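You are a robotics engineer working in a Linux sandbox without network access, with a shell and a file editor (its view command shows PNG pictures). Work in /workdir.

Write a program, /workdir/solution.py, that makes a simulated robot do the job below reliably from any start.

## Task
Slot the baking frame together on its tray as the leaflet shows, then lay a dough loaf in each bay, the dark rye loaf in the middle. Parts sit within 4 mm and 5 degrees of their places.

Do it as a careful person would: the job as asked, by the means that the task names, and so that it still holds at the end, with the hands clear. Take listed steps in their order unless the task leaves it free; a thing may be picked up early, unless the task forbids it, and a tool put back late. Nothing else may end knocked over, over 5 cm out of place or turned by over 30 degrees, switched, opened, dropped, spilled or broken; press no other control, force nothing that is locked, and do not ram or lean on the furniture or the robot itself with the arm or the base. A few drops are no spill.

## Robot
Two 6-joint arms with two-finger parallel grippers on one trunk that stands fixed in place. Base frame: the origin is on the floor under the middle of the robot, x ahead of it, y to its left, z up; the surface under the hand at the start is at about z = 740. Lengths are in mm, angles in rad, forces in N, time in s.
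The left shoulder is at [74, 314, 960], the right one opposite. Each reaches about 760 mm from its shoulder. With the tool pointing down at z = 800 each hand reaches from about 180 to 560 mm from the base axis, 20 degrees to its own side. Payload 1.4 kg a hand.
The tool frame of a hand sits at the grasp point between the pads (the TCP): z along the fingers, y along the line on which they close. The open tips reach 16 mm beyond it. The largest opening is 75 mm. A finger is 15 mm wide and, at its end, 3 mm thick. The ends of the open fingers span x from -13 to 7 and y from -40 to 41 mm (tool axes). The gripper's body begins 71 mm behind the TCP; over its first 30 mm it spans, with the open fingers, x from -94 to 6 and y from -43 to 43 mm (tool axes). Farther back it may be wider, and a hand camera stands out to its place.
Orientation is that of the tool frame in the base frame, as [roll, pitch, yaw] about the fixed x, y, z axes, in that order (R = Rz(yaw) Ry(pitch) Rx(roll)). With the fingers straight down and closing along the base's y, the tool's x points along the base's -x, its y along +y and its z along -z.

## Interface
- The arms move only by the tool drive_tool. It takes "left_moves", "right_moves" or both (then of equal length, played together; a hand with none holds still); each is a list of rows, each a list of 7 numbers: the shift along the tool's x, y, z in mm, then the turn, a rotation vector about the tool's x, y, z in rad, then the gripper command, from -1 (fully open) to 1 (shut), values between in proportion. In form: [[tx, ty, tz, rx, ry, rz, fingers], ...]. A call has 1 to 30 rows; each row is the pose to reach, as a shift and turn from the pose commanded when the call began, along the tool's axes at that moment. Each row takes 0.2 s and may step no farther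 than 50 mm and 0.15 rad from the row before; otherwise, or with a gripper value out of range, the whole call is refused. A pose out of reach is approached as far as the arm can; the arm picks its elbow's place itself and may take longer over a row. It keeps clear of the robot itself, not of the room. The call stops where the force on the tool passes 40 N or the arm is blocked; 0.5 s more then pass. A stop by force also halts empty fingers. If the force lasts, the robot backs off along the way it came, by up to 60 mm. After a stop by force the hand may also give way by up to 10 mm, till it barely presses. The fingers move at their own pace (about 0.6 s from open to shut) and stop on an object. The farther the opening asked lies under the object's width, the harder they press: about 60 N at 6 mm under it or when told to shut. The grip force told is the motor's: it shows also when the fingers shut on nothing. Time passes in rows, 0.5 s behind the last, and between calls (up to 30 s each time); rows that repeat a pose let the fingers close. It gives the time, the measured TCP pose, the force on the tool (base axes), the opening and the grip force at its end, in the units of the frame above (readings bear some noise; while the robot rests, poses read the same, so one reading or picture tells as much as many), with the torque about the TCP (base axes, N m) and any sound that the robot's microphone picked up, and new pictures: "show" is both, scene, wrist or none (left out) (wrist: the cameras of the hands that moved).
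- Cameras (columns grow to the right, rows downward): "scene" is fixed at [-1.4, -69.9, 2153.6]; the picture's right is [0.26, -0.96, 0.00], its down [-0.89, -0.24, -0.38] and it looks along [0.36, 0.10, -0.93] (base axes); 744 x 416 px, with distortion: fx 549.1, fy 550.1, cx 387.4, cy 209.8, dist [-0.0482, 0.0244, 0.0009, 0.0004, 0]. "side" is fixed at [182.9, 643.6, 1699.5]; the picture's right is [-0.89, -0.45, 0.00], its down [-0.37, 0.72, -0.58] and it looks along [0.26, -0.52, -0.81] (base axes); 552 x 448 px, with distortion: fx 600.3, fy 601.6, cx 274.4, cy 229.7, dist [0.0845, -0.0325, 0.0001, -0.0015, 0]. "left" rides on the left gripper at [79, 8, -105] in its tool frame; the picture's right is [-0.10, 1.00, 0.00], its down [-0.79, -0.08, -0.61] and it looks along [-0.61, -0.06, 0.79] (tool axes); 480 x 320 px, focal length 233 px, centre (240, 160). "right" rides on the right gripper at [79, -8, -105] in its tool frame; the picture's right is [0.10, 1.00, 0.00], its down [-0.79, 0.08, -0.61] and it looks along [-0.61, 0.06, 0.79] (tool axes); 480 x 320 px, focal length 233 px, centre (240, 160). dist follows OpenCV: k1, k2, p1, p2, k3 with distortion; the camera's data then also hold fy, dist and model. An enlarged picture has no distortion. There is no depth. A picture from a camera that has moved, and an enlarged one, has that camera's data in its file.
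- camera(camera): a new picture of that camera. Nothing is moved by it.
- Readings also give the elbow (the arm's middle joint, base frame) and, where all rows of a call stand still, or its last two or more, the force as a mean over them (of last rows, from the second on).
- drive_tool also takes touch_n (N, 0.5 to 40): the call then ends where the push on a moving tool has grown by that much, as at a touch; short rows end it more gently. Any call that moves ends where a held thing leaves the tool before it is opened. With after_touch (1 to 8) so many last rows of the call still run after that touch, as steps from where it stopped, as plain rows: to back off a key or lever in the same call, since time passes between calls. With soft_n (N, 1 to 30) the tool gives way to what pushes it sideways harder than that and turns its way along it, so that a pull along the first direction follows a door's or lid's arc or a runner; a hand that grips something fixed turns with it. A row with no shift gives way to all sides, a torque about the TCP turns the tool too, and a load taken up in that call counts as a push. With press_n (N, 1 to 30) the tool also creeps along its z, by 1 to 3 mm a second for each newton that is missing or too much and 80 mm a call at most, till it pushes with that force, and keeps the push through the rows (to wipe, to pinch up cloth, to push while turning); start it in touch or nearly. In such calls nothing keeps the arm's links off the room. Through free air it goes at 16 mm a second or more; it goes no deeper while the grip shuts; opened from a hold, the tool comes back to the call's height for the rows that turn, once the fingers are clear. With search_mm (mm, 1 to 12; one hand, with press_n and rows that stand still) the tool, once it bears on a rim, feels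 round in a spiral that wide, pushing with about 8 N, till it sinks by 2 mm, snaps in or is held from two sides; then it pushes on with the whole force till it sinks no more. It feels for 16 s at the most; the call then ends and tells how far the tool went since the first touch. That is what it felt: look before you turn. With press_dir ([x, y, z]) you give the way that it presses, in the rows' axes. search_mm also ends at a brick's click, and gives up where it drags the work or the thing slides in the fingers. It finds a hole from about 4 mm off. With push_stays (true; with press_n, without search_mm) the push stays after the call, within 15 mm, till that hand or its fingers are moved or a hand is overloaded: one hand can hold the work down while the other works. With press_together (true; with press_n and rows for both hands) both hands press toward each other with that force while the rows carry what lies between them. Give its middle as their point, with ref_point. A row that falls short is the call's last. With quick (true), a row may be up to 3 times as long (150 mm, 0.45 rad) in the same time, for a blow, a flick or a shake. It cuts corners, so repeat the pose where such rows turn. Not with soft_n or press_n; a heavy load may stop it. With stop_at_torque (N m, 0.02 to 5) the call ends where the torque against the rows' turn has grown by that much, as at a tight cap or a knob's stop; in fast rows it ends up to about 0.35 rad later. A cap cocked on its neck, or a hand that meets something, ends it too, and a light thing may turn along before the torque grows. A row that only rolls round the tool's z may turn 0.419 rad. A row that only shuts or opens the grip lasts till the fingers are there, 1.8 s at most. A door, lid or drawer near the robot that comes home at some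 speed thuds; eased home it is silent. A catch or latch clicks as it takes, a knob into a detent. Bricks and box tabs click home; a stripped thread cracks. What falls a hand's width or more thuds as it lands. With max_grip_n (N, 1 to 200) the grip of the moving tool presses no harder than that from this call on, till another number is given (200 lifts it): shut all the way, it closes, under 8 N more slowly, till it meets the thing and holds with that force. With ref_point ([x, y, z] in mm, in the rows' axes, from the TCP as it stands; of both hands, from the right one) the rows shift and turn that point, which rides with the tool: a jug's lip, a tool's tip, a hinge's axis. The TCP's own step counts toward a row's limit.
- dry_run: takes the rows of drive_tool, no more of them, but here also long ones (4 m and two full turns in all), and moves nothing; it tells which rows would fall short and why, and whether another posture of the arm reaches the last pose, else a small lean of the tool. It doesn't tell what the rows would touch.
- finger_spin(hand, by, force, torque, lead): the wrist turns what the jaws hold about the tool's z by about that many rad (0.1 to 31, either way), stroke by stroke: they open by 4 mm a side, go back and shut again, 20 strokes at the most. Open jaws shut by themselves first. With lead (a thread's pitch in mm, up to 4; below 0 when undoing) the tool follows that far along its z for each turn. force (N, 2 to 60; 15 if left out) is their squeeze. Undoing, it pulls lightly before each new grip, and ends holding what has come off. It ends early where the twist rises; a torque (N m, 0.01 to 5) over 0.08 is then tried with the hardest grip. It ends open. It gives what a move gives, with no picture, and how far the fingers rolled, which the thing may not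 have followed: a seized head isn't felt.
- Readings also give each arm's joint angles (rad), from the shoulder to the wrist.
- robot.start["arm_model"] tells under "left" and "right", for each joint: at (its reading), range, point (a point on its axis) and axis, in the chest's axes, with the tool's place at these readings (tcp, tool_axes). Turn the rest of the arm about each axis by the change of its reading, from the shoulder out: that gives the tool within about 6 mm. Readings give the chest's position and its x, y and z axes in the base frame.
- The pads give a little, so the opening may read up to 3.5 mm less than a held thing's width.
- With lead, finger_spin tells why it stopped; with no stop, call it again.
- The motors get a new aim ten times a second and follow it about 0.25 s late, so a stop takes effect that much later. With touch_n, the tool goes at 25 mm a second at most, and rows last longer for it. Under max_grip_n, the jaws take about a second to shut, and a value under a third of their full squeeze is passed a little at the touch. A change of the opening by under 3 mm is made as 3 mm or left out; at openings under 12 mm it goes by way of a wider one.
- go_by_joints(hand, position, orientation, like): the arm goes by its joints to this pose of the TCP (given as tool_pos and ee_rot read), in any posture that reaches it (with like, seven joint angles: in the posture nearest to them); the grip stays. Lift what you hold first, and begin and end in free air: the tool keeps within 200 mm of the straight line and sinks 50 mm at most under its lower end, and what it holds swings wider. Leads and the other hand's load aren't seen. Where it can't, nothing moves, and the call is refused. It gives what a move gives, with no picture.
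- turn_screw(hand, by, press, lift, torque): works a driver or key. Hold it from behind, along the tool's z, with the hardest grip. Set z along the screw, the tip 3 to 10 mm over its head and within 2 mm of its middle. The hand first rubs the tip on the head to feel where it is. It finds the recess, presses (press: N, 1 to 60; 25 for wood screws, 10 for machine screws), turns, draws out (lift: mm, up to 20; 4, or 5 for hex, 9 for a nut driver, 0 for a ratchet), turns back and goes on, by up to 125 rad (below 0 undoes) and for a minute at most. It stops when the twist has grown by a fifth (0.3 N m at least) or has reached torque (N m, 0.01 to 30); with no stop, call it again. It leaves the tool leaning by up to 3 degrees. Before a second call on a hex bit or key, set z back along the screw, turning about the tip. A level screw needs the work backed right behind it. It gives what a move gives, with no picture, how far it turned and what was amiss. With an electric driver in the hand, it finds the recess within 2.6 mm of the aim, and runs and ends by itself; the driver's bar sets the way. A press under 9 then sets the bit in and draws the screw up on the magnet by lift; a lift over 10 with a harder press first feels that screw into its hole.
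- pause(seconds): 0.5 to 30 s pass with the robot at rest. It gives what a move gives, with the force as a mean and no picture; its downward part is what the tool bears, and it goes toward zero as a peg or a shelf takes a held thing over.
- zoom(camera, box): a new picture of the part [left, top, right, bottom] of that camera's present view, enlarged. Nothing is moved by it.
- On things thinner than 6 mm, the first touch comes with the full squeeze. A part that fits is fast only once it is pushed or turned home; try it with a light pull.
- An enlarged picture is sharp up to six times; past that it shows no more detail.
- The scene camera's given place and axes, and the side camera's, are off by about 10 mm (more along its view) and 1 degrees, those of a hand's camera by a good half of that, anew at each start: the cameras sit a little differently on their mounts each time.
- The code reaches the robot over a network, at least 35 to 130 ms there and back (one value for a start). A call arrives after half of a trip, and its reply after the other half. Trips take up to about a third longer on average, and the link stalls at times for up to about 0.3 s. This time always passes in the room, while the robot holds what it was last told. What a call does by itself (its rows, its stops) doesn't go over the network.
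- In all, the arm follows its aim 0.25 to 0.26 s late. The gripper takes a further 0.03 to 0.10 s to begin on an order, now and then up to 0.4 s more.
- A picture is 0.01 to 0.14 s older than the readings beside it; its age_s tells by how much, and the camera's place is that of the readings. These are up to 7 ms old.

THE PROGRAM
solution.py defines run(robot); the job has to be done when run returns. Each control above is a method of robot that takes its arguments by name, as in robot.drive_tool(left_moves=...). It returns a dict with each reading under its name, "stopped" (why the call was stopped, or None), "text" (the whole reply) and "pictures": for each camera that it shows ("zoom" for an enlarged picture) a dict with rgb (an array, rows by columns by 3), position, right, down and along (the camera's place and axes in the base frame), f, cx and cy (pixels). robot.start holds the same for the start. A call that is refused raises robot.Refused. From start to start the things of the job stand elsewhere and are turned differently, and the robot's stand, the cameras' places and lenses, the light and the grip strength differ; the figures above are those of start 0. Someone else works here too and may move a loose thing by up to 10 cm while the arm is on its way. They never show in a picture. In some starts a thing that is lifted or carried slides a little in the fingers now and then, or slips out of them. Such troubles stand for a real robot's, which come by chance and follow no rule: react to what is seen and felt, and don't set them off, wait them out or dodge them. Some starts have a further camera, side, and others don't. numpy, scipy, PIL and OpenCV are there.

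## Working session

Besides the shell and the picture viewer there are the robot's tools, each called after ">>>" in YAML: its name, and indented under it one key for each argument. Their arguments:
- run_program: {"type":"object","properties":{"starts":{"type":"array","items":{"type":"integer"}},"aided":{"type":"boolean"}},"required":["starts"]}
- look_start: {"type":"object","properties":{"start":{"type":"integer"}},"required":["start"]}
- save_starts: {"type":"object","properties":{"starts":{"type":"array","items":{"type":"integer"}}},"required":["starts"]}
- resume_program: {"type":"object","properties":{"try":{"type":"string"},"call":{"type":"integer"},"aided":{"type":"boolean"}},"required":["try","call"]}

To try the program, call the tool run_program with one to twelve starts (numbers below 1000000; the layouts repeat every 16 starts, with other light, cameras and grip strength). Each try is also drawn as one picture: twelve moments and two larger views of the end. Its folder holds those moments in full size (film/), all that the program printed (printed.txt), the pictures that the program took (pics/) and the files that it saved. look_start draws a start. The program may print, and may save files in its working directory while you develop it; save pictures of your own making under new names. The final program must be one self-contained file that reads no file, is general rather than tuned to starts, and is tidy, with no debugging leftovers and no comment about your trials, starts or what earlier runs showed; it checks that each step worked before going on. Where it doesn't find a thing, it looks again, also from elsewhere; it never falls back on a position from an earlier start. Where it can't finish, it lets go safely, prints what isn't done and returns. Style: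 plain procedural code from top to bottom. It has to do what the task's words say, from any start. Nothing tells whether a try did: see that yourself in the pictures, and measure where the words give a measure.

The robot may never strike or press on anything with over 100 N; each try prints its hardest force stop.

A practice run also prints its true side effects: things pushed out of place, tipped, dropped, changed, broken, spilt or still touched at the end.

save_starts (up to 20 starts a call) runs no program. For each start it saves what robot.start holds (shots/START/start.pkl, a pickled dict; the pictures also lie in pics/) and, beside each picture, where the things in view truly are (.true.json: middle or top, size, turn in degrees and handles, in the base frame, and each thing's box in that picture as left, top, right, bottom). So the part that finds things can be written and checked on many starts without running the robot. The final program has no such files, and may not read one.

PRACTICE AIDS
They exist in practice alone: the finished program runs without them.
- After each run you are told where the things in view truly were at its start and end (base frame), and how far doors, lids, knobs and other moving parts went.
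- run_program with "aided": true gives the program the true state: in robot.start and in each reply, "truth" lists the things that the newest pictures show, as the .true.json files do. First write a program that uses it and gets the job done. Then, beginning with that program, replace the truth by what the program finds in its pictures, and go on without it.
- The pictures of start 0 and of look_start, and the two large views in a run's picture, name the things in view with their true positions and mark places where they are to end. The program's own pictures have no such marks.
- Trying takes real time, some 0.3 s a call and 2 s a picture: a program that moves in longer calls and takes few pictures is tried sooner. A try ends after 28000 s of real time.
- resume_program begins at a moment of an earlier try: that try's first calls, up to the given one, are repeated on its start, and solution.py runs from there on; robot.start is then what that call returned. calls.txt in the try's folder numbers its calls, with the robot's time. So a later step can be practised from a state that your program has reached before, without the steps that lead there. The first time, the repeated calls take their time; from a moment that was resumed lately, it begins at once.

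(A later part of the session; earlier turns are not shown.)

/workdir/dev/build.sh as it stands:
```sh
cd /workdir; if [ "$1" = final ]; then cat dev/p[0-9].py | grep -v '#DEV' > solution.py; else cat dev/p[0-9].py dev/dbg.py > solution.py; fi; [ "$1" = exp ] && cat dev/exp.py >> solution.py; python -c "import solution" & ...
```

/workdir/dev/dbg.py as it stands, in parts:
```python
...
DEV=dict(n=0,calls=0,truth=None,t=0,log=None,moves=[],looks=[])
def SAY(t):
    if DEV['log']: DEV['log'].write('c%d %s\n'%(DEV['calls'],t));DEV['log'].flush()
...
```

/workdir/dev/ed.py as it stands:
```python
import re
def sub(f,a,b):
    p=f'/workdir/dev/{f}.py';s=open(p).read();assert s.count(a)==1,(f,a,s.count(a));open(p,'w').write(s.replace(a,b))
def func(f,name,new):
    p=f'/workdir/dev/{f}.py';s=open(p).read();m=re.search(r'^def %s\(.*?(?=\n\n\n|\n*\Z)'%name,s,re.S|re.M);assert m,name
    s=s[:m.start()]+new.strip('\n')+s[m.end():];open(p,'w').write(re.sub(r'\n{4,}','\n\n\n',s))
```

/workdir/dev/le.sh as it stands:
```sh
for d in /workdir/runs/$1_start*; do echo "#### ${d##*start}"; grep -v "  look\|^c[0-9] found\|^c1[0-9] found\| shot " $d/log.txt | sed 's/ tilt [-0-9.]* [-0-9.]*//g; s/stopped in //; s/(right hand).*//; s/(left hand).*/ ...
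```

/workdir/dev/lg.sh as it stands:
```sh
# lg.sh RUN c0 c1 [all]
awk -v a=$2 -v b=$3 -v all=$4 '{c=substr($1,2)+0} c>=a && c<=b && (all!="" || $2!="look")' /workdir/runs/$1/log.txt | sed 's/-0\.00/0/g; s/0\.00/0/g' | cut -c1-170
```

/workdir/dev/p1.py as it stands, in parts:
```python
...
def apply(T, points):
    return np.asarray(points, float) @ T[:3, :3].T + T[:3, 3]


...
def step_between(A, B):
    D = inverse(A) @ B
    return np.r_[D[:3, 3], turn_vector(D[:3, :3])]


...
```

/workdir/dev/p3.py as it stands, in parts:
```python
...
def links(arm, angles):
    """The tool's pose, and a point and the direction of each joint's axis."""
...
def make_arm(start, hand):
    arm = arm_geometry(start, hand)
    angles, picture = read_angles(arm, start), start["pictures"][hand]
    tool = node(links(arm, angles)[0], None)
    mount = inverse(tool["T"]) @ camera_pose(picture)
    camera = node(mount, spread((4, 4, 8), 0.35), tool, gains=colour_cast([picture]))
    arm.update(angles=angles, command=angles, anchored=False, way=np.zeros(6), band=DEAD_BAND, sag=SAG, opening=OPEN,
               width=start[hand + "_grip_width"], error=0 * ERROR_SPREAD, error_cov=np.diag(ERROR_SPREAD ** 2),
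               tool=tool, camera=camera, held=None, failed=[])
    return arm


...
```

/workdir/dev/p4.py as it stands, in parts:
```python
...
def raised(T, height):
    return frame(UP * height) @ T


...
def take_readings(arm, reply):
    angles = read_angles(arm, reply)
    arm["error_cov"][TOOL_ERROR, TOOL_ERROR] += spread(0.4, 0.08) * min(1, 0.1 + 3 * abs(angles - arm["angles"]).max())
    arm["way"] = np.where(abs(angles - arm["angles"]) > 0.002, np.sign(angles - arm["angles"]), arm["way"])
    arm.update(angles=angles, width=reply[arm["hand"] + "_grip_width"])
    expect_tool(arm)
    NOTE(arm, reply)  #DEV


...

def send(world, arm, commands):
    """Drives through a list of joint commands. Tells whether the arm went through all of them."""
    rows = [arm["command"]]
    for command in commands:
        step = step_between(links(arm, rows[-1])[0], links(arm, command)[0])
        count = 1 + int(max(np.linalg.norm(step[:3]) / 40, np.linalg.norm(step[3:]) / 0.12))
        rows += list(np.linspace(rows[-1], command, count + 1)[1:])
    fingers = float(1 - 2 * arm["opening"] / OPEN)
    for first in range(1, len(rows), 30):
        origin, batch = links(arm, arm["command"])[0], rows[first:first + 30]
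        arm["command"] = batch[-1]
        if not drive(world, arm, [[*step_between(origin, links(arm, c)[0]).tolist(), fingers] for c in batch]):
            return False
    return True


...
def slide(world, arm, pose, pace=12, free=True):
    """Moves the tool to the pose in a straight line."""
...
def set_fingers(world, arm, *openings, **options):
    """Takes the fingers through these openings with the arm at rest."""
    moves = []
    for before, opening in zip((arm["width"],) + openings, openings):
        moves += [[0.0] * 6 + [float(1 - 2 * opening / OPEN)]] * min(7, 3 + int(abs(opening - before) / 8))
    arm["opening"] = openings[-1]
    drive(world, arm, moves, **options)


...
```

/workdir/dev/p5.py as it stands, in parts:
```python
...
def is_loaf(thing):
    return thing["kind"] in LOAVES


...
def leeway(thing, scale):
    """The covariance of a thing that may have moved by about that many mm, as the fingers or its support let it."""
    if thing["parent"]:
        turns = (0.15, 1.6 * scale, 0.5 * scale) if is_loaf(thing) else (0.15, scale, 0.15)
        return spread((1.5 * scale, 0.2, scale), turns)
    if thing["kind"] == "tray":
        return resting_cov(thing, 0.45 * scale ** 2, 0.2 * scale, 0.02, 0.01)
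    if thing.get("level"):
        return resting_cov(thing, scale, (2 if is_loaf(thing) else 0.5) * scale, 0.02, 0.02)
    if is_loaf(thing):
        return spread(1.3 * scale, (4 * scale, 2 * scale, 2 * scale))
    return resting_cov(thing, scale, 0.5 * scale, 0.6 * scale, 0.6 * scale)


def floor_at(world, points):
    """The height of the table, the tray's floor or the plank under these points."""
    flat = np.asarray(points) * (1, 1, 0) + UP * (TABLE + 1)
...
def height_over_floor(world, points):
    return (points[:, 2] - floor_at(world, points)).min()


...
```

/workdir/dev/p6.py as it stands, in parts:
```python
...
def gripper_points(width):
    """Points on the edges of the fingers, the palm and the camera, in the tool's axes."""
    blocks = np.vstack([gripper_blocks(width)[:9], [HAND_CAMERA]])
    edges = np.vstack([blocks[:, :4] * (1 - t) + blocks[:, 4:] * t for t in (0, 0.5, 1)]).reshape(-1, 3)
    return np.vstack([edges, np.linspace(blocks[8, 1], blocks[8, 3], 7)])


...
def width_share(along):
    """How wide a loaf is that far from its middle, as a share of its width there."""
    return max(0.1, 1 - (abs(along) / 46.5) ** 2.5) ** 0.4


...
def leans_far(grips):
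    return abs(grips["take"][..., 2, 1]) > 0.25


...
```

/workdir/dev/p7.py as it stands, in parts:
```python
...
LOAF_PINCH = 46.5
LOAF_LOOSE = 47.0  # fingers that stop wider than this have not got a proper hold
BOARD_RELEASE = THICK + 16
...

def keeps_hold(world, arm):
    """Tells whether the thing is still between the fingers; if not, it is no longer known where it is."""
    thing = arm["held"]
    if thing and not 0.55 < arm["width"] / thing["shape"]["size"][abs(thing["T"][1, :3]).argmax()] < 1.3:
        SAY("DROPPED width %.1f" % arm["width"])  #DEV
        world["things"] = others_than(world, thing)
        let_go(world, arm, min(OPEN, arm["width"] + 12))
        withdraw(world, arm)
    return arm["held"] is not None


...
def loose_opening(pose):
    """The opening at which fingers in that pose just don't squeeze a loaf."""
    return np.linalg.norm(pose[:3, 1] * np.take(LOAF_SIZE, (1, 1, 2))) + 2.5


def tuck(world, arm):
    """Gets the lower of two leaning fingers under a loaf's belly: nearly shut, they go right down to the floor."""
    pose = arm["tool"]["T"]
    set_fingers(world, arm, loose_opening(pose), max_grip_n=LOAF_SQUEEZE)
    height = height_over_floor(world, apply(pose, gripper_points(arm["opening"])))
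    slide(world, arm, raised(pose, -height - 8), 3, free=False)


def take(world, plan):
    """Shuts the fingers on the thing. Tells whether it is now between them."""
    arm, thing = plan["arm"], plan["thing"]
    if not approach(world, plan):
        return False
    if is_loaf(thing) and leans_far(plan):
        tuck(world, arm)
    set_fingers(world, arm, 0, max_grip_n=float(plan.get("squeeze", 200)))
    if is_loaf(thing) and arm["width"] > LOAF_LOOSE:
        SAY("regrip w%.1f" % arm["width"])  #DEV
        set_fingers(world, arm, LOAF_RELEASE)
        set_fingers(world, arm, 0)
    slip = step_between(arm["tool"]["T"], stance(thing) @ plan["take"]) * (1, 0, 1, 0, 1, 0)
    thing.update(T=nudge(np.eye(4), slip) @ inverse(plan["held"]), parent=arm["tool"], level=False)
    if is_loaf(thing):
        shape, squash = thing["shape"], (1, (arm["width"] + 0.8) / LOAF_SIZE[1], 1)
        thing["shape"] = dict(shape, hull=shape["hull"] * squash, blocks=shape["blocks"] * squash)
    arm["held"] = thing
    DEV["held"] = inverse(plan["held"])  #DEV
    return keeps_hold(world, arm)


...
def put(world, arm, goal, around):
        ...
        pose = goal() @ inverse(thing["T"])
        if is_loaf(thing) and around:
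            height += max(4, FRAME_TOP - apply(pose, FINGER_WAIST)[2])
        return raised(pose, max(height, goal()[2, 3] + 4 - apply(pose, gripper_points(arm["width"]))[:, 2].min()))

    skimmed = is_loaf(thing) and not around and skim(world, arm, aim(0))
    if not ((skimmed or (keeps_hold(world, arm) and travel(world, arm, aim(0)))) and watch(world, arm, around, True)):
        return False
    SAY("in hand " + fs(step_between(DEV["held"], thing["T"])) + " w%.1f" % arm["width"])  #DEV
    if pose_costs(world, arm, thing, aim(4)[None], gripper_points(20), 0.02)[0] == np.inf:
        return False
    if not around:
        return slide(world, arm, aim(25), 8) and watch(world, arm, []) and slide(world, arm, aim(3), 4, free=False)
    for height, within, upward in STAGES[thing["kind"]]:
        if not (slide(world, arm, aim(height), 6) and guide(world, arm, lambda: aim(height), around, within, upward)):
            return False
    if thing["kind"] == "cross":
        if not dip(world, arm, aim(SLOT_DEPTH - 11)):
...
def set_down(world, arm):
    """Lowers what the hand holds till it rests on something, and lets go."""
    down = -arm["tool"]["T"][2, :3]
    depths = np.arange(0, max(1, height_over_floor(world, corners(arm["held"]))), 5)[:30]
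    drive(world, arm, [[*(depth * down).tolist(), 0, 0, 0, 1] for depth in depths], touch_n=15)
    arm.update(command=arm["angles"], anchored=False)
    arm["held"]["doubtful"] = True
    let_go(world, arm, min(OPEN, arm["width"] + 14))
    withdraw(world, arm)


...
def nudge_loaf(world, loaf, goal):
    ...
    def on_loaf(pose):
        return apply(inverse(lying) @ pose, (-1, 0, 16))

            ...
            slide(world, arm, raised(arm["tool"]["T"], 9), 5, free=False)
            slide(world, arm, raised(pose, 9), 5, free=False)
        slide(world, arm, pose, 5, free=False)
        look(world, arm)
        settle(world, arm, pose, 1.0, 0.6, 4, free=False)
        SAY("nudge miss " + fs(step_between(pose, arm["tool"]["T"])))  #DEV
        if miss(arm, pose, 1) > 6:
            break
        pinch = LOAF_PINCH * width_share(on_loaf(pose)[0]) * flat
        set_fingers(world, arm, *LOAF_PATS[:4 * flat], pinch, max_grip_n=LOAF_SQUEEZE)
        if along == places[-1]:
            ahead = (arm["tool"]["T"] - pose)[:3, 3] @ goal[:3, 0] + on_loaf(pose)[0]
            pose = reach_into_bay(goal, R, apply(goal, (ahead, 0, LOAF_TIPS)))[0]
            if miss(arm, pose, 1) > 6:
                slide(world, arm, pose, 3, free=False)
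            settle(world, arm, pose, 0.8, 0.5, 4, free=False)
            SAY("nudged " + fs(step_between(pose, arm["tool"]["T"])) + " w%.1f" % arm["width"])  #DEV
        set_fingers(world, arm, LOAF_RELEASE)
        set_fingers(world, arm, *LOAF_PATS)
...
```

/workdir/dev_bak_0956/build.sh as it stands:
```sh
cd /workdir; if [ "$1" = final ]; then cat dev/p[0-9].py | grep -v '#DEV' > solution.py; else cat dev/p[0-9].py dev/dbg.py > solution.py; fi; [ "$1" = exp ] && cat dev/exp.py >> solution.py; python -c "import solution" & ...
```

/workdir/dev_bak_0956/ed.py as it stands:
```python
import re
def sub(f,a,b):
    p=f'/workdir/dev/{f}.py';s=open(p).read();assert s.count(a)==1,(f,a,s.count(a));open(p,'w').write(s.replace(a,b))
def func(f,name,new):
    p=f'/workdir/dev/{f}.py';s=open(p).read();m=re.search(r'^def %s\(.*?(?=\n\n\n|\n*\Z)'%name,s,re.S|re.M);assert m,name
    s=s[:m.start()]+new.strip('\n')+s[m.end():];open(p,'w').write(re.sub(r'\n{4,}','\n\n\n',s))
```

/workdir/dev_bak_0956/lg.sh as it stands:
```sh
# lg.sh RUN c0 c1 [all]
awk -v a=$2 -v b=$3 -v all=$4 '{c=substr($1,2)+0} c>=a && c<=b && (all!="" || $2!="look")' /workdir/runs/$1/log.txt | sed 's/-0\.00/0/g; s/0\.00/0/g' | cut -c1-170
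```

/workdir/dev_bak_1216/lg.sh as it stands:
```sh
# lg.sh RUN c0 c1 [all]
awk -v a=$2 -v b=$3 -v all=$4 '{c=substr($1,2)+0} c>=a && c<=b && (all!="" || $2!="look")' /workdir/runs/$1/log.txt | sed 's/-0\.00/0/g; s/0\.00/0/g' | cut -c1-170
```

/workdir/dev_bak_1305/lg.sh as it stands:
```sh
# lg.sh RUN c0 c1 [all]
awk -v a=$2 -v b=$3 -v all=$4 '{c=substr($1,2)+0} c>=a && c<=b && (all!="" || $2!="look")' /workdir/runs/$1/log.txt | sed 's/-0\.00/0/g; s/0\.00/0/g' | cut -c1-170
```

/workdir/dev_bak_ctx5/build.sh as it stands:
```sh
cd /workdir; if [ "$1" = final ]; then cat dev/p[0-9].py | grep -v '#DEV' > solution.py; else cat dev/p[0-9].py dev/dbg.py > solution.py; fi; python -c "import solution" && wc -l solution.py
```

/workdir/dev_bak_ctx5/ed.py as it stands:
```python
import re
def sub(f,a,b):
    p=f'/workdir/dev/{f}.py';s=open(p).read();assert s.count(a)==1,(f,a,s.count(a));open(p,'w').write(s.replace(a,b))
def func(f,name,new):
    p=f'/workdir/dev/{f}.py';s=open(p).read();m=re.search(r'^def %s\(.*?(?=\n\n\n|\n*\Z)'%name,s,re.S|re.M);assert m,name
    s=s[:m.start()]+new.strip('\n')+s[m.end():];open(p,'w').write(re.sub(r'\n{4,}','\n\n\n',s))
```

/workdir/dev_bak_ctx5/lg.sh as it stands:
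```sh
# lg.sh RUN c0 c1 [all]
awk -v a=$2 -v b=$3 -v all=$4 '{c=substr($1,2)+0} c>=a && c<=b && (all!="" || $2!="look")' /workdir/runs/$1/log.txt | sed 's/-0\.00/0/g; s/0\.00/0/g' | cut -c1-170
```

```bash
cd /workdir && cp -r dev dev_bak_1620 && cat > /tmp/e1.py <<'E'
exec(open('/workdir/dev/ed.py').read())
sub('p3','''               width=start[hand + "_grip_width"], error=0 * ERROR_SPREAD, error_cov=np.diag(ERROR_SPREAD ** 2),
               tool=tool, camera=camera, held=None, failed=[])''','''               width=start[hand + "_grip_width"], squeeze=0.0, tool=tool, camera=camera, held=None, failed=[],
               error=0 * ERROR_SPREAD, error_cov=np.diag(ERROR_SPREAD ** 2))''')
sub('p4','''    arm.update(angles=angles, width=reply[arm["hand"] + "_grip_width"])''','''    arm.update(angles=angles, width=reply[arm["hand"] + "_grip_width"], squeeze=reply[arm["hand"] + "_grip_force"])''')
sub('p4','''def send(world, arm, commands):''','''def row(step, opening):
    return [*map(float, step), float(1 - 2 * opening / OPEN)]


def send(world, arm, commands):''')
sub('p4','''    fingers = float(1 - 2 * arm["opening"] / OPEN)
''','')
sub('p4','''[[*step_between(origin, links(arm, c)[0]).tolist(), fingers] for c in batch]''','''[row(step_between(origin, links(arm, c)[0]), arm["opening"]) for c in batch]''')
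sub('p4','''[[0.0] * 6 + [float(1 - 2 * opening / OPEN)]] * min''','''[row(np.zeros(6), opening)] * min''')
sub('p7','''[[*(depth * down).tolist(), 0, 0, 0, 1] for depth in depths]''','''[row((*depth * down, 0, 0, 0), arm["opening"]) for depth in depths]''')
sub('p7','''LOAF_LOOSE = 47.0''','''LOAF_SHUT = 42.0  # fingers that are sent no farther than this can't overshoot their force and dent the dough
LOAF_LOOSE = 47.0''')
sub('p7','''def keeps_hold(world, arm):
    """Tells whether the thing is still between the fingers; if not, it is no longer known where it is."""
    thing = arm["held"]
''','''def tighten(world, arm, force):
    """Narrows the fingers in small steps till they press with that force or are too close to have a loaf."""
    while arm["squeeze"] < force and arm["opening"] > 0.5 * LOAF_SIZE[1]:
        set_fingers(world, arm, arm["opening"] - 3.2)
        SAY("tightened %.1f w%.1f f%.1f" % (arm["opening"], arm["width"], arm["squeeze"]))  #DEV


def keeps_hold(world, arm):
    """Tells whether the thing is still between the fingers; if not, it is no longer known where it is."""
    thing = arm["held"]
    if thing and is_loaf(thing):
        tighten(world, arm, 1.2)
''')
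sub('p7','''def tuck(world, arm):
    """Gets the lower of two leaning fingers under a loaf's belly: nearly shut, they go right down to the floor."""
    pose = arm["tool"]["T"]
    set_fingers(world, arm, loose_opening(pose), max_grip_n=LOAF_SQUEEZE)
    height = height_over_floor(world, apply(pose, gripper_points(arm["opening"])))
    slide(world, arm, raised(pose, -height - 8), 3, free=False)
''','''def tuck(world, arm):
    """Gets the lower of two leaning fingers under a loaf's belly: nearly shut, they go right down to the floor."""
    pose = arm["tool"]["T"]
    set_fingers(world, arm, loose_opening(pose), max_grip_n=LOAF_SQUEEZE)
    height = height_over_floor(world, apply(pose, gripper_points(arm["opening"])))
    slide(world, arm, raised(pose, -height - 8), 3, free=False)


def shut_on_loaf(world, arm, squeeze):
    opening = LOAF_SHUT - 3 * abs(arm["tool"]["T"][2, 1])
    set_fingers(world, arm, opening, max_grip_n=squeeze)
    if arm["width"] > LOAF_LOOSE:
        SAY("regrip w%.1f" % arm["width"])  #DEV
        set_fingers(world, arm, LOAF_RELEASE)
        set_fingers(world, arm, opening)
    SAY("shut %.1f w%.1f f%.1f" % (arm["opening"], arm["width"], arm["squeeze"]))  #DEV
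    tighten(world, arm, squeeze / 2)
''')
sub('p7','''    if is_loaf(thing) and leans_far(plan):
        tuck(world, arm)
    set_fingers(world, arm, 0, max_grip_n=float(plan.get("squeeze", 200)))
    if is_loaf(thing) and arm["width"] > LOAF_LOOSE:
        SAY("regrip w%.1f" % arm["width"])  #DEV
        set_fingers(world, arm, LOAF_RELEASE)
        set_fingers(world, arm, 0)
''','''    if is_loaf(thing):
        if leans_far(plan):
            tuck(world, arm)
        shut_on_loaf(world, arm, float(plan["squeeze"]))
    else:
        set_fingers(world, arm, 0, max_grip_n=200)
''')
sub('p7','''        pinch = LOAF_PINCH * width_share(on_loaf(pose)[0]) * flat
        set_fingers(world, arm, *LOAF_PATS[:4 * flat], pinch, max_grip_n=LOAF_SQUEEZE)
''','''        if flat:
            pinch = LOAF_PINCH * width_share(on_loaf(pose)[0])
            set_fingers(world, arm, *LOAF_PATS[:4], pinch, max_grip_n=LOAF_SQUEEZE)
        else:
            shut_on_loaf(world, arm, LOAF_SQUEEZE)
''')
sub('p7','''" w%.1f" % arm["width"])  #DEV
    if pose_costs''','''" w%.1f f%.1f" % (arm["width"], arm["squeeze"]))  #DEV
    if pose_costs''')
E
python /tmp/e1.py && grep -n "\brow\b" dev/p*.py | head -20; sh dev/build.sh
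```

```text
dev/p4.py:56:def row(step, opening):
dev/p4.py:70:        if not drive(world, arm, [row(step_between(origin, links(arm, c)[0]), arm["opening"]) for c in batch]):
dev/p4.py:105:    """Shares of a way of that length, row by row, with a gentle start and end."""
dev/p4.py:255:        moves += [row(np.zeros(6), opening)] * min(7, 3 + int(abs(opening - before) / 8))
dev/p6.py:253:        for row, held, points, cost in zip(costs, grips["held"], grips["points"], grips["cost"]):
dev/p6.py:254:            row += cost + pose_costs(world, giver, board, poses @ held, points, 0.12, 70)
dev/p7.py:241:    drive(world, arm, [row((*depth * down, 0, 0, 0), arm["opening"]) for depth in depths], touch_n=15)
2449 solution.py
```

```bash
cd /workdir && sed -i 's/def row(step/def tool_row(step/; s/\[row(step_between(origin, links(arm, c)\[0\]), arm\["opening"\]) for c in batch\]/[tool_row(step, arm["opening"]) for step in steps]/; s/\[row(np.zeros/[tool_row(np.zeros/' dev/p4.py && sed -i 's/\[row((\*depth/[tool_row((*depth/' dev/p7.py && cat > /tmp/e2.py <<'E'
exec(open('/workdir/dev/ed.py').read())
sub('p4','''        arm["command"] = batch[-1]
''','''        steps = [step_between(origin, links(arm, command)[0]) for command in batch]
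        arm["command"] = batch[-1]
''')
E
python /tmp/e2.py && sed -n 54,76p dev/p4.py && sh dev/build.sh
```

```text
def tool_row(step, opening):
    return [*map(float, step), float(1 - 2 * opening / OPEN)]


def send(world, arm, commands):
    """Drives through a list of joint commands. Tells whether the arm went through all of them."""
    rows = [arm["command"]]
    for command in commands:
        step = step_between(links(arm, rows[-1])[0], links(arm, command)[0])
        count = 1 + int(max(np.linalg.norm(step[:3]) / 40, np.linalg.norm(step[3:]) / 0.12))
        rows += list(np.linspace(rows[-1], command, count + 1)[1:])
    for first in range(1, len(rows), 30):
        origin, batch = links(arm, arm["command"])[0], rows[first:first + 30]
        steps = [step_between(origin, links(arm, command)[0]) for command in batch]
        arm["command"] = batch[-1]
        if not drive(world, arm, [tool_row(step, arm["opening"]) for step in steps]):
            return False
    return True


def lead(arm, angles, way):
2450 solution.py
```

>>> run_program:
  starts: [143,172,189,184,1018,194]
  aided: true

```text
start 143: the program ran to its end; ended at 695 s after 459 calls; force stops 0; side effects: none; picture: runs/062_start143/film.png
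truly, at the start (base frame, mm): frame baking tray middle [430.0, -109.0, 748.0], turned 73.0 degrees; long frame side middle [597.0, -112.0, 767.0], turned -90.0 degrees; long frame side middle [649.0, -72.0, 767.0], turned -94.0 degrees; frame cross board middle [508.0, 132.0, 767.0], turned 3.0 degrees; frame cross board middle [495.0, 188.0, 767.0], turned -9.0 degrees; frame cross board middle [511.0, 250.0, 767.0], turned -7.0 degrees; frame cross board middle [512.0, 322.0, 767.0], turned 7.0 degrees; rye dough loaf middle [314.0, -384.0, 759.0], turned -92.0 degrees; white dough loaf middle [577.0, -395.0, 771.0], turned 114.0 degrees; white dough loaf middle [691.0, -371.0, 759.0], turned 166.0 degrees; floured loaf board middle [508.0, -417.0, 746.0], turned -82.0 degrees
truly, at the end (base frame, mm): frame baking tray middle [430.0, -109.0, 748.0], turned 73.0 degrees; long frame side middle [490.0, -128.0, 771.0], turned -107.0 degrees; long frame side middle [369.0, -92.0, 771.0], turned -107.0 degrees; frame cross board middle [390.0, -237.0, 771.0], turned -17.0 degrees; frame cross board middle [416.0, -152.0, 771.0], turned -17.0 degrees; frame cross board middle [442.0, -68.0, 772.0], turned -17.0 degrees; frame cross board middle [468.0, 16.0, 771.0], turned -17.0 degrees; rye dough loaf middle [429.0, -112.0, 763.0], turned -17.0 degrees; white dough loaf middle [453.0, -26.0, 763.0], turned 162.0 degrees; white dough loaf middle [403.0, -194.0, 763.0], turned 163.0 degrees; floured loaf board middle [508.0, -417.0, 746.0], turned -82.0 degrees
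The frame is together and the loaves are in their bays.
calls 459 real 703

start 172: the program ran to its end; ended at 1220 s after 728 calls; force stops 0; side effects: none; picture: runs/062_start172/film.png
truly, at the start (base frame, mm): frame baking tray middle [478.0, -84.0, 748.0], turned -97.0 degrees; long frame side middle [646.0, -115.0, 767.0], turned -95.0 degrees; long frame side middle [690.0, -92.0, 767.0], turned -90.0 degrees; frame cross board middle [544.0, 129.0, 767.0], turned -2.0 degrees; frame cross board middle [565.0, 177.0, 767.0], turned 2.0 degrees; frame cross board middle [604.0, 248.0, 767.0], turned -5.0 degrees; frame cross board middle [513.0, 339.0, 767.0], turned 25.0 degrees; rye dough loaf middle [392.0, -478.0, 765.0], turned -80.0 degrees; white dough loaf middle [456.0, -342.0, 771.0], turned -77.0 degrees; white dough loaf middle [694.0, -362.0, 767.0], turned -107.0 degrees; floured loaf board middle [541.0, -398.0, 746.0], turned -84.0 degrees
truly, at the end (base frame, mm): frame baking tray middle [478.0, -84.0, 748.0], turned -97.0 degrees; long frame side middle [540.0, -92.0, 771.0], turned -97.0 degrees; long frame side middle [414.0, -78.0, 771.0], turned -97.0 degrees; frame cross board middle [462.0, -216.0, 772.0], turned -6.0 degrees; frame cross board middle [482.0, -42.0, 771.0], turned -6.0 degrees; frame cross board middle [471.0, -129.0, 771.0], turned -7.0 degrees; frame cross board middle [491.0, 46.0, 771.0], turned -7.0 degrees; rye dough loaf middle [479.0, -85.0, 763.0], turned -8.0 degrees; white dough loaf middle [486.0, 2.0, 763.0], turned 173.0 degrees; white dough loaf middle [468.0, -173.0, 763.0], turned 174.0 degrees; floured loaf board middle [541.0, -398.0, 746.0], turned -84.0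 degrees
The frame is together and the loaves are in their bays.
calls 728 real 1194

start 189: the program ran to its end; ended at 1325 s after 787 calls; force stops 0; side effects: none; picture: runs/062_start189/film.png
truly, at the start (base frame, mm): frame baking tray middle [314.0, -106.0, 748.0], turned -87.0 degrees; long frame side middle [473.0, -70.0, 767.0], turned -97.0 degrees; long frame side middle [580.0, -114.0, 767.0], turned -80.0 degrees; frame cross board middle [348.0, 122.0, 767.0], turned -9.0 degrees; frame cross board middle [401.0, 187.0, 767.0], turned -7.0 degrees; frame cross board middle [436.0, 245.0, 767.0], turned -1.0 degrees; frame cross board middle [364.0, 318.0, 767.0], turned -19.0 degrees; rye dough loaf middle [259.0, -450.0, 766.0], turned -11.0 degrees; white dough loaf middle [222.0, -350.0, 759.0], turned -87.0 degrees; white dough loaf middle [526.0, -432.0, 771.0], turned 142.0 degrees; floured loaf board middle [435.0, -460.0, 746.0], turned -109.0 degrees
truly, at the end (base frame, mm): frame baking tray middle [314.0, -105.0, 748.0], turned -87.0 degrees; long frame side middle [378.0, -101.0, 771.0], turned -87.0 degrees; long frame side middle [251.0, -108.0, 771.0], turned -87.0 degrees; frame cross board middle [320.0, -236.0, 772.0], turned 3.0 degrees; frame cross board middle [313.0, -61.0, 771.0], turned 3.0 degrees; frame cross board middle [317.0, -149.0, 772.0], turned 3.0 degrees; frame cross board middle [309.0, 27.0, 771.0], turned 3.0 degrees; rye dough loaf middle [315.0, -104.0, 763.0], turned 3.0 degrees; white dough loaf middle [319.0, -193.0, 763.0], turned 3.0 degrees; white dough loaf middle [309.0, -18.0, 763.0], turned -178.0 degrees; floured loaf board middle [436.0, -460.0, 746.0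], turned -109.0 degrees
The frame is together and the loaves are in their bays.
calls 787 real 1355

start 184: the program ran to its end; ended at 805 s after 490 calls; force stops 0; side effects: none; picture: runs/062_start184/film.png
truly, at the start (base frame, mm): frame baking tray middle [410.0, 50.0, 748.0], turned -90.0 degrees; long frame side middle [549.0, 40.0, 767.0], turned -89.0 degrees; long frame side middle [584.0, 86.0, 767.0], turned -91.0 degrees; frame cross board middle [386.0, 294.0, 767.0], turned 2.0 degrees; frame cross board middle [495.0, 340.0, 767.0], turned 3.0 degrees; frame cross board middle [412.0, 379.0, 767.0], turned 0.0 degrees; frame cross board middle [355.0, 475.0, 767.0], turned 10.0 degrees; rye dough loaf middle [258.0, -139.0, 759.0], turned 81.0 degrees; white dough loaf middle [470.0, -231.0, 771.0], turned 62.0 degrees; white dough loaf middle [576.0, -321.0, 771.0], turned 127.0 degrees; floured loaf board middle [461.0, -301.0, 746.0], turned -95.0 degrees
truly, at the end (base frame, mm): frame baking tray middle [410.0, 50.0, 748.0], turned -90.0 degrees; long frame side middle [473.0, 50.0, 771.0], turned -90.0 degrees; long frame side middle [346.0, 51.0, 771.0], turned -90.0 degrees; frame cross board middle [410.0, 6.0, 772.0], turned 0.0 degrees; frame cross board middle [410.0, 94.0, 771.0], turned 0.0 degrees; frame cross board middle [410.0, -81.0, 772.0], turned 0.0 degrees; frame cross board middle [410.0, 182.0, 771.0], turned -1.0 degrees; rye dough loaf middle [409.0, 50.0, 763.0], turned 0.0 degrees; white dough loaf middle [410.0, 137.0, 763.0], turned 180.0 degrees; white dough loaf middle [409.0, -38.0, 763.0], turned 179.0 degrees; floured loaf board middle [461.0, -301.0, 746.0], turned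 -95.0 degrees
The frame is together and the loaves are in their bays.
calls 490 real 810

start 1018: the program ran to its end; ended at 600 s after 334 calls; force stops 0; side effects: none; picture: runs/062_start1018/film.png
truly, at the start (base frame, mm): frame baking tray middle [369.0, -30.0, 748.0], turned -88.0 degrees; long frame side middle [499.0, -71.0, 767.0], turned -90.0 degrees; long frame side middle [539.0, -8.0, 767.0], turned -86.0 degrees; frame cross board middle [426.0, 176.0, 767.0], turned -1.0 degrees; frame cross board middle [383.0, 236.0, 767.0], turned -2.0 degrees; frame cross board middle [316.0, 285.0, 767.0], turned 2.0 degrees; frame cross board middle [398.0, 368.0, 767.0], turned 19.0 degrees; rye dough loaf middle [286.0, -309.0, 771.0], turned 141.0 degrees; white dough loaf middle [419.0, -330.0, 771.0], turned 13.0 degrees; white dough loaf middle [482.0, -445.0, 771.0], turned 102.0 degrees; floured loaf board middle [398.0, -379.0, 746.0], turned -88.0 degrees; baking frame leaflet middle [713.0, -117.0, 873.0], turned -103.0 degrees
truly, at the end (base frame, mm): frame baking tray middle [369.0, -30.0, 748.0], turned -88.0 degrees; long frame side middle [434.0, -27.0, 771.0], turned -88.0 degrees; long frame side middle [306.0, -32.0, 771.0], turned -88.0 degrees; frame cross board middle [375.0, -161.0, 771.0], turned 2.0 degrees; frame cross board middle [368.0, 15.0, 771.0], turned 2.0 degrees; frame cross board middle [372.0, -73.0, 771.0], turned 2.0 degrees; frame cross board middle [365.0, 102.0, 771.0], turned 2.0 degrees; rye dough loaf middle [370.0, -30.0, 763.0], turned -178.0 degrees; white dough loaf middle [366.0, 56.0, 763.0], turned 1.0 degrees; white dough loaf middle [373.0, -118.0, 763.0],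 turned -178.0 degrees; floured loaf board middle [398.0, -379.0, 746.0], turned -88.0 degrees
The frame is together and the loaves are in their bays.
calls 334 real 550

start 194: the program ran to its end; ended at 1880 s after 1001 calls; force stops 0; side effects: none; picture: runs/062_start194/film.png
truly, at the start (base frame, mm): frame baking tray middle [434.0, 6.0, 748.0], turned -87.0 degrees; long frame side middle [586.0, -40.0, 767.0], turned -96.0 degrees; long frame side middle [665.0, -44.0, 767.0], turned -77.0 degrees; frame cross board middle [525.0, 231.0, 767.0], turned -11.0 degrees; frame cross board middle [493.0, 283.0, 767.0], turned 6.0 degrees; frame cross board middle [489.0, 346.0, 767.0], turned -7.0 degrees; frame cross board middle [490.0, 427.0, 767.0], turned -22.0 degrees; rye dough loaf middle [411.0, -290.0, 771.0], turned 58.0 degrees; white dough loaf middle [530.0, -312.0, 771.0], turned -92.0 degrees; white dough loaf middle [712.0, -313.0, 759.0], turned 133.0 degrees; floured loaf board middle [530.0, -312.0, 746.0], turned -87.0 degrees
truly, at the end (base frame, mm): frame baking tray middle [434.0, 7.0, 748.0], turned -87.0 degrees; long frame side middle [497.0, 9.0, 771.0], turned -87.0 degrees; long frame side middle [371.0, 3.0, 771.0], turned -87.0 degrees; frame cross board middle [427.0, 138.0, 771.0], turned 3.0 degrees; frame cross board middle [436.0, -37.0, 772.0], turned 3.0 degrees; frame cross board middle [440.0, -125.0, 771.0], turned 3.0 degrees; frame cross board middle [432.0, 50.0, 771.0], turned 3.0 degrees; rye dough loaf middle [432.0, 6.0, 763.0], turned 2.0 degrees; white dough loaf middle [432.0, 94.0, 763.0], turned -178.0 degrees; white dough loaf middle [437.0, -82.0, 763.0], turned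 -177.0 degrees
The frame is together and the loaves are in their bays.
calls 1001 real 1704
```

```bash
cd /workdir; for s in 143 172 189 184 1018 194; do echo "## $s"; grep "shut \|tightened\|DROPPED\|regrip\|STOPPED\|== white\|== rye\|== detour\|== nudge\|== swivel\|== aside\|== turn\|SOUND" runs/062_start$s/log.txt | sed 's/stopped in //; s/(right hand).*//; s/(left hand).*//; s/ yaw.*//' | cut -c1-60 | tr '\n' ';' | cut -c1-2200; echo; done
```

```text
## 143
c297 == white 88.0 R1(u6 t16);c311 shut 42.0 w43.3 f5.6;c335 == rye 0.0 R0(u3 t-0);c345 shut 42.0 w43.3 f6.0;c372 == white -88.0 X;c381 == detour R5(u11 t39) (540.0 -410.0 752.0);c395 shut 41.9 w44.8 f4.2;c411 == white -88.0 R0(u5 t8);c420 shut 42.0 w43.3 f5.7;

## 172
c256 STOPPED row 12 ;c256 DROPPED width 0.0;c311 == white 88.0 R1(u6 t16);c335 == white 88.0 R3(u6 t16);c345 shut 42.0 w46.6 f3.3;c372 == rye 0.0 R0(u5 t8);c382 shut 42.0 w45.2 f4.8;c412 == white -88.0 X;c421 == detour R17(u2 t-0 l24) (540.0 -410.0 752.0);c421 == swivel R9(u11 t45 l-6) R5(u11 t45) R4(u11 t39) R4(u1;c448 == white -88.0 X;c457 == detour R17(u2 t-0 l24) (540.0 -410.0 752.0);c457 == swivel R9(u11 t45 l-6) R5(u11 t45) R4(u11 t39) R4(u1;c479 == white -88.0 X;c488 == detour R17(u2 t-0 l24) (540.0 -410.0 752.0);c488 == swivel R9(u11 t45 l-6) R5(u11 t45) R4(u11 t39) R4(u1;c510 == white -88.0 X;c519 == detour R17(u2 t-0 l24) (540.0 -410.0 752.0);c519 == swivel R9(u11 t45 l-6) R5(u11 t45) R4(u11 t39) R4(u1;c553 == white -88.0 X;c562 == detour R11(u11 t45 l-12) (540.0 -380.0 752.0);c575 shut 41.4 w44.5 f5.6;c591 == white -88.0 R0(u5 t8);c601 shut 42.0 w46.2 f4.1;

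## 189
c331 == white 88.0 R0(u5 t8);c343 shut 42.0 w43.2 f7.7;c365 == rye 0.0 R1(u-0 t-16);c374 shut 42.0 w43.6 f6.0;c459 == rye 0.0 R7(u-0 t-16);c471 shut 42.0 w43.2 f6.3;c539 == rye 0.0 R17(u-5 t-16);c552 shut 42.0 w43.6 f5.6;c670 == rye 0.0 R0(u3 t-0);c681 shut 42.0 w43.2 f6.7;c716 == white -88.0 X;c722 == detour R11(u1 t0 l-30) (360.0 -410.0 752.0);c735 shut 40.5 w42.0 f5.5;c748 == white -88.0 R0(u3 t-0);c756 shut 42.0 w43.6 f5.7;

## 184
c330 == white 88.0 X;c342 == detour R10(u11 t45) (300.0 280.0 740.0);c352 shut 42.0 w43.6 f6.1;c368 == white 88.0 L0(u3 t-0);c379 shut 42.0 w44.2 f5.3;c399 == rye 0.0 R1(u6 t16);c414 shut 42.0 w44.0 f6.0;c441 == white -88.0 R1(u6 t16);c452 shut 42.0 w46.2 f4.2;

## 1018
c227 == white 88.0 R0(u5 t8);c236 shut 42.0 w43.6 f6.4;c262 == rye 0.0 R0(u3 t-0);c270 shut 42.0 w43.6 f6.2;c291 == white -88.0 R0(u3 t-0);c304 shut 42.0 w43.3 f6.7;

## 194
c379 == white 88.0 R3(u8 t24);c391 shut 42.0 w44.2 f6.2;c417 == rye 0.0 R1(u6 t16);c427 shut 42.0 w43.6 f6.6;c454 == white -88.0 X;c464 == detour R24(u9 t39 l24) (510.0 -350.0 752.0);c464 == swivel R9(u11 t45) R7(u11 t45) R8(u11 t45) R14(u11 t;c494 == white -88.0 X;c503 == detour R11(u11 t45) (510.0 -350.0 752.0);c516 shut 42.0 w44.9 f5.0;c532 == white -88.0 R0(u5 t8);c542 shut 42.0 w43.2 f6.9;c582 == nudge L5(u-0 t8)[2.9 -2.0 0.0 | 0.00 0.00 -5.48];c591 STOPPED row 14 ;c602 STOPPED row 16 ;c612 STOPPED row 16 ;c647 == nudge L6(u-0 t8)[3.0 -1.2 0.0 | -0.00 0.00 -3.27];c684 == nudge L6(u-0 t8)[2.6 -0.7 0.0 | -0.00 0.00 -2.65];c797 == nudge L6(u-0 t8)[1.9 2.6 0.0 | -0.00 0.00 -1.88];c828 STOPPED row 16 ;c843 == nudge L7(u6 t16)[0.7 1.0 0.0 | 0.00 0.00 -0.36];c891 == nudge L6(u-0 t8)[-5.8 -0.3 0.0 | -0.00 -0.00 -2.35];c898 STOPPED row 16 ;c925 == nudge L5(u-0 t8)[-4.5 -0.1 0.0 | -0.00 0.00 -1.38];c964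 == nudge L5(u-0 t8)[-4.1 -0.2 0.0 | -0.00 0.00 -1.02];c974 STOPPED row 16 ;
```

```bash
cd /workdir && sh dev/lg.sh 062_start194 530 1001 | cut -c1-150 | head -120
```

```text
c532 left at [-2.1 1.7 0.2 | 7.78 0.44 -0.14]
c532 == white -88.0 R0(u5 t8)
c541 grip miss 0.7
c542 shut 42.0 w43.2 f6.9
c547 in hand [-1.4 -0.0 -2.0 | 0 0.34 0.06] w43.2 f6.6
c551 z797 miss 1.5 [1.1 -0.7 0.9 | 0.05 0.23 0.11]
c558 z755 miss 1.0 [0.9 0.0 -1.1 | 0.30 -0.15 0.23]
c565 left at [1.8 -0.1 -0.0 | 0 0 -0.24]
c570 before  l(-0.9 -1.0 0.0) l(-0.6 -0.6 -0.0) c(-1.2 1.5 -0.1) c(-1.1 0.8 -0.3) c(-1.3 0.5 -0.2) c(-0.7 0.7 -0.3) w(2.2 -0.8 -5.2) r(1.5 2.3 0.9) w(
c582 inspect l(-1.0 -1.0 -0.0) l(-1.0 -0.7 -0.0) c(-1.2 1.7 -0.1) c(-1.0 0.7 -0.1) c(-1.1 0.8 -0.1) c(-0.5 1.0 -0.3) w(2.9 -1.0 -5.5) r(1.3 2.5 0.7) w
c582 == nudge L5(u-0 t8)[2.9 -2.0 0.0 | 0 0 -5.48]
c590 nudge miss [-0.2 0.4 -0.8 | -0.14 0.17 -0.12]
c591 STOPPED stopped in row 14 (left hand): the held thing left the tool; the commanded 
c601 nudge miss [0.0 0.8 -0.4 | -0.39 0.66 -0.01]
c602 STOPPED stopped in row 16 (left hand): the held thing left the tool; the commanded 
c611 nudge miss [0.4 -0.1 -0.7 | 0.01 0.22 -0.35]
c612 STOPPED stopped in row 16 (left hand): the held thing left the tool; the commanded 
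c619 nudge miss [-0.2 0.3 -0.5 | -0.25 -0.10 0.04]
c624 nudged [0.3 0.9 -1.6 | -0.51 -0.72 -0.13] w46.9
c634 before  l(-1.6 -1.1 0.0) l(-1.5 -0.6 -0.0) c(-1.1 2.1 -0.2) c(-1.2 1.8 -0.1) c(-1.4 1.4 0.0) c(-1.1 1.4 -0.1) w(3.9 1.3 -4.4) r(0.4 2.2 -0.5) w(1
c647 inspect l(-1.8 -1.1 -0.0) l(-1.6 -0.7 -0.1) c(-0.9 1.8 -0.2) c(-1.1 1.5 -0.2) c(-1.2 1.2 -0.1) c(-0.8 1.3 -0.2) w(3.0 0.5 -3.3) r(1.0 2.5 0.3) w(
c647 == nudge L6(u-0 t8)[3.0 -1.2 0.0 | 0 0 -3.27]
c658 nudge miss [-0.5 -0.2 -1.7 | 0.42 -0.36 0.03]
c663 nudged [0.9 0.2 -1.8 | 0.19 -0.76 0.03] w46.9
c672 before  l(-2.0 -1.1 -0.0) l(-1.8 -0.5 -0.1) c(-1.0 2.5 -0.2) c(-1.2 2.2 -0.1) c(-1.3 1.6 0.0) c(-1.0 1.9 -0.2) w(2.9 0.9 -2.7) r(1.0 2.4 0.4) w(1
c684 inspect l(-2.5 -1.1 -0.1) l(-2.4 -0.7 -0.1) c(-1.0 2.5 -0.0) c(-1.1 2.2 -0.1) c(-1.2 1.8 -0.1) c(-0.8 2.1 -0.1) w(2.6 1.8 -2.7) r(1.3 2.5 0.7) w(
c684 == nudge L6(u-0 t8)[2.6 -0.7 0.0 | 0 0 -2.65]
c695 nudge miss [-0.2 0.5 -1.6 | 0.03 0.13 -0.11]
c700 nudged [-1.1 0.0 -1.8 | 0.03 -1.31 -0.09] w46.2
c709 before  l(-2.8 -1.1 -0.0) l(-2.6 -0.5 -0.1) c(-1.0 3.7 -0.1) c(-1.3 3.5 -0.0) c(-1.3 2.7 0.0) c(-0.9 2.6 -0.1) w(2.6 2.4 -1.9) r(1.2 2.3 0.6) w(1
c721 inspect l(-3.4 -1.1 -0.0) l(-3.4 -0.6 -0.0) c(-1.1 3.8 -0.0) c(-1.1 3.4 -0.0) c(-1.1 2.9 -0.0) c(-0.8 2.7 -0.1) w(2.0 3.6 -2.0) r(1.2 2.4 0.8) w(
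c721 == drag R2(u20 t-0)[-1.1 3.8 0.0 | -0.01 -0.01 -0.03]
c729 grip miss 1.6
c741 z748 miss 2.4 [-1.2 1.9 2.5 | -0.07 0.22 0.03]
c749 z745 miss 1.3 [-0.0 0.8 -0.4 | -0.53 -0.23 0.01]
c758 z745 miss 1.1 [0.1 0.4 -0.4 | -0.65 -0.29 0.01]
c769 before  l(-0.9 -0.7 -0.1) l(-1.1 -0.3 -0.2) c(0.0 1.3 -0.1) c(-1.0 1.3 0.0) c(-1.1 0.1 -0.0) c(-0.9 0.1 -0.2) w(1.2 4.2 -0.7) r(1.6 2.3 0.8) w(1.
c781 inspect l(-1.1 -0.7 -0.2) l(-1.1 -0.4 -0.1) c(-0.0 1.3 -0.0) c(-0.8 1.2 -0.0) c(-0.9 0.3 -0.1) c(-0.7 0.2 -0.2) w(1.8 3.9 -1.6) r(1.4 2.6 0.8) w(
c785 before  l(-1.0 -0.7 -0.1) l(-0.8 -0.3 -0.2) c(-0.0 1.3 -0.1) c(-1.0 1.3 -0.1) c(-1.1 -0.0 -0.1) c(-0.9 0.1 -0.2) w(1.8 3.7 -1.7) r(1.5 2.4 0.9) w
c797 inspect l(-1.1 -0.7 -0.2) l(-1.1 -0.4 -0.1) c(-0.0 1.3 -0.0) c(-0.8 1.2 -0.1) c(-0.9 0.3 -0.1) c(-0.7 0.1 -0.2) w(1.9 3.7 -1.9) r(1.5 2.5 0.9) w(
c797 == nudge L6(u-0 t8)[1.9 2.6 0.0 | 0 0 -1.88]
c808 nudge miss [0.0 0.5 -1.4 | -0.12 -0.28 0.10]
c818 nudge miss [-0.3 -0.7 -1.3 | 0 -0.02 0.02]
c827 nudge miss [0.1 -0.6 -0.7 | -0.18 -0.40 0.13]
c828 STOPPED stopped in row 16 (left hand): the held thing left the tool; the commanded 
c834 nudge miss [0.1 -0.4 -1.1 | 0.19 -0.23 -0.16]
c839 nudged [0.0 1.6 2.0 | -0.28 -0.23 -0.13] w45.5
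c843 == nudge L7(u6 t16)[0.7 1.0 0.0 | 0 0 -0.36]
c853 nudge miss [-0.0 0.0 -0.6 | -0.07 0.15 -0.29]
c858 nudged [-0.2 0.5 2.0 | 0.24 -0.10 0.36] w45.5
c878 examined white 146/149 (432.6 62.2 744.5) yaw 0.64 tilt -0.4 -0.4
c878 hover 0.3
c878 before  l(-0.2 -0.8 0.0) l(-0.3 -0.5 0.0) c(-0.2 0.8 0.1) c(-1.0 0.9 0.1) c(-0.7 0.0 0.1) c(-0.3 0.3 0.0) w(-6.0 0.1 -2.1) r(0.9 2.3 1.0) w(1.2 1
c891 inspect l(-0.1 -0.7 -0.0) l(-0.3 -0.4 0.0) c(-0.3 0.5 0.1) c(-1.0 0.5 -0.0) c(-0.7 -0.6 -0.0) c(-0.3 0.3 -0.1) w(-5.8 -0.1 -2.3) r(1.4 1.1 0.0) w
c891 == nudge L6(u-0 t8)[-5.8 -0.3 0.0 | 0 0 -2.35]
c897 nudge miss [0.5 0.2 -1.0 | 0.02 -0.17 -0.03]
c898 STOPPED stopped in row 16 (left hand): the held thing left the tool; the commanded 
c902 nudged [-2.2 -0.5 0.0 | 0.06 1.01 0.04] w46.5
c912 before  l(-0.0 -0.7 0.0) l(-0.0 -0.3 -0.0) c(-0.3 0.6 -0.0) c(-1.1 0.5 -0.0) c(-0.9 -0.1 -0.1) c(-0.4 -0.2 -0.0) w(-5.7 -0.1 -1.9) r(1.2 0.9 -0.4
c925 inspect l(0.0 -0.7 0.0) l(-0.2 -0.4 0.0) c(-0.3 0.5 0.0) c(-0.9 0.1 0.0) c(-0.8 0.1 -0.0) c(-0.2 -0.2 -0.0) w(-4.5 0.0 -1.3) r(1.4 1.0 -0.3) w(1.
c925 == nudge L5(u-0 t8)[-4.5 -0.1 0.0 | 0 0 -1.38]
c938 nudge miss [0.8 0.9 0.0 | -0.31 0.36 0.06]
c943 nudged [-2.2 0.1 -0.5 | -0.05 0.94 0.13] w46.9
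c952 before  l(0.0 -0.7 0.0) l(-0.0 -0.3 -0.0) c(-0.3 0.6 -0.0) c(-1.1 0.4 -0.0) c(-1.0 -0.0 0.0) c(-0.4 -0.4 0.0) w(-4.2 0.1 -0.6) r(1.2 0.7 -0.7) w(
c964 inspect l(-0.1 -0.7 0.0) l(-0.3 -0.4 0.0) c(-0.3 0.5 0.0) c(-0.9 0.1 0.0) c(-0.8 0.1 0.0) c(-0.2 -0.3 -0.0) w(-4.1 -0.0 -0.9) r(1.4 1.0 -0.4) w(1
c964 == nudge L5(u-0 t8)[-4.1 -0.2 0.0 | 0 0 -1.02]
c973 nudge miss [-0.6 -0.1 -1.5 | -0.10 0.01 -0.15]
c974 STOPPED stopped in row 16 (left hand): the held thing left the tool; the commanded 
c978 nudged [-2.6 0.1 0.3 | -0.05 0.32 -0.13] w46.5
c988 before  l(-0.3 -0.7 0.0) l(-0.2 -0.2 0.0) c(-0.3 0.7 -0.0) c(-1.1 0.8 -0.0) c(-1.0 0.4 0.0) c(-0.4 -0.1 0.0) w(-3.8 0.1 -0.6) r(1.2 0.8 -0.6) w(1
c1001 inspect l(-0.6 -0.7 0.0) l(-0.8 -0.3 0.0) c(-0.3 0.6 0.1) c(-1.0 0.5 0.0) c(-0.8 0.6 0.0) c(-0.2 0.0 -0.0) w(-3.0 0.2 -1.0) r(1.4 1.0 -0.4) w(1.
c1001 FINAL l(-0.6 -0.7 0.0) l(-0.8 -0.3 0.0) c(-0.3 0.6 0.1) c(-1.0 0.5 0.0) c(-0.8 0.6 0.0) c(-0.2 0.0 -0.0) w(-3.0 0.2 -1.0) r(1.4 1.0 -0.4) w(1.3 
```

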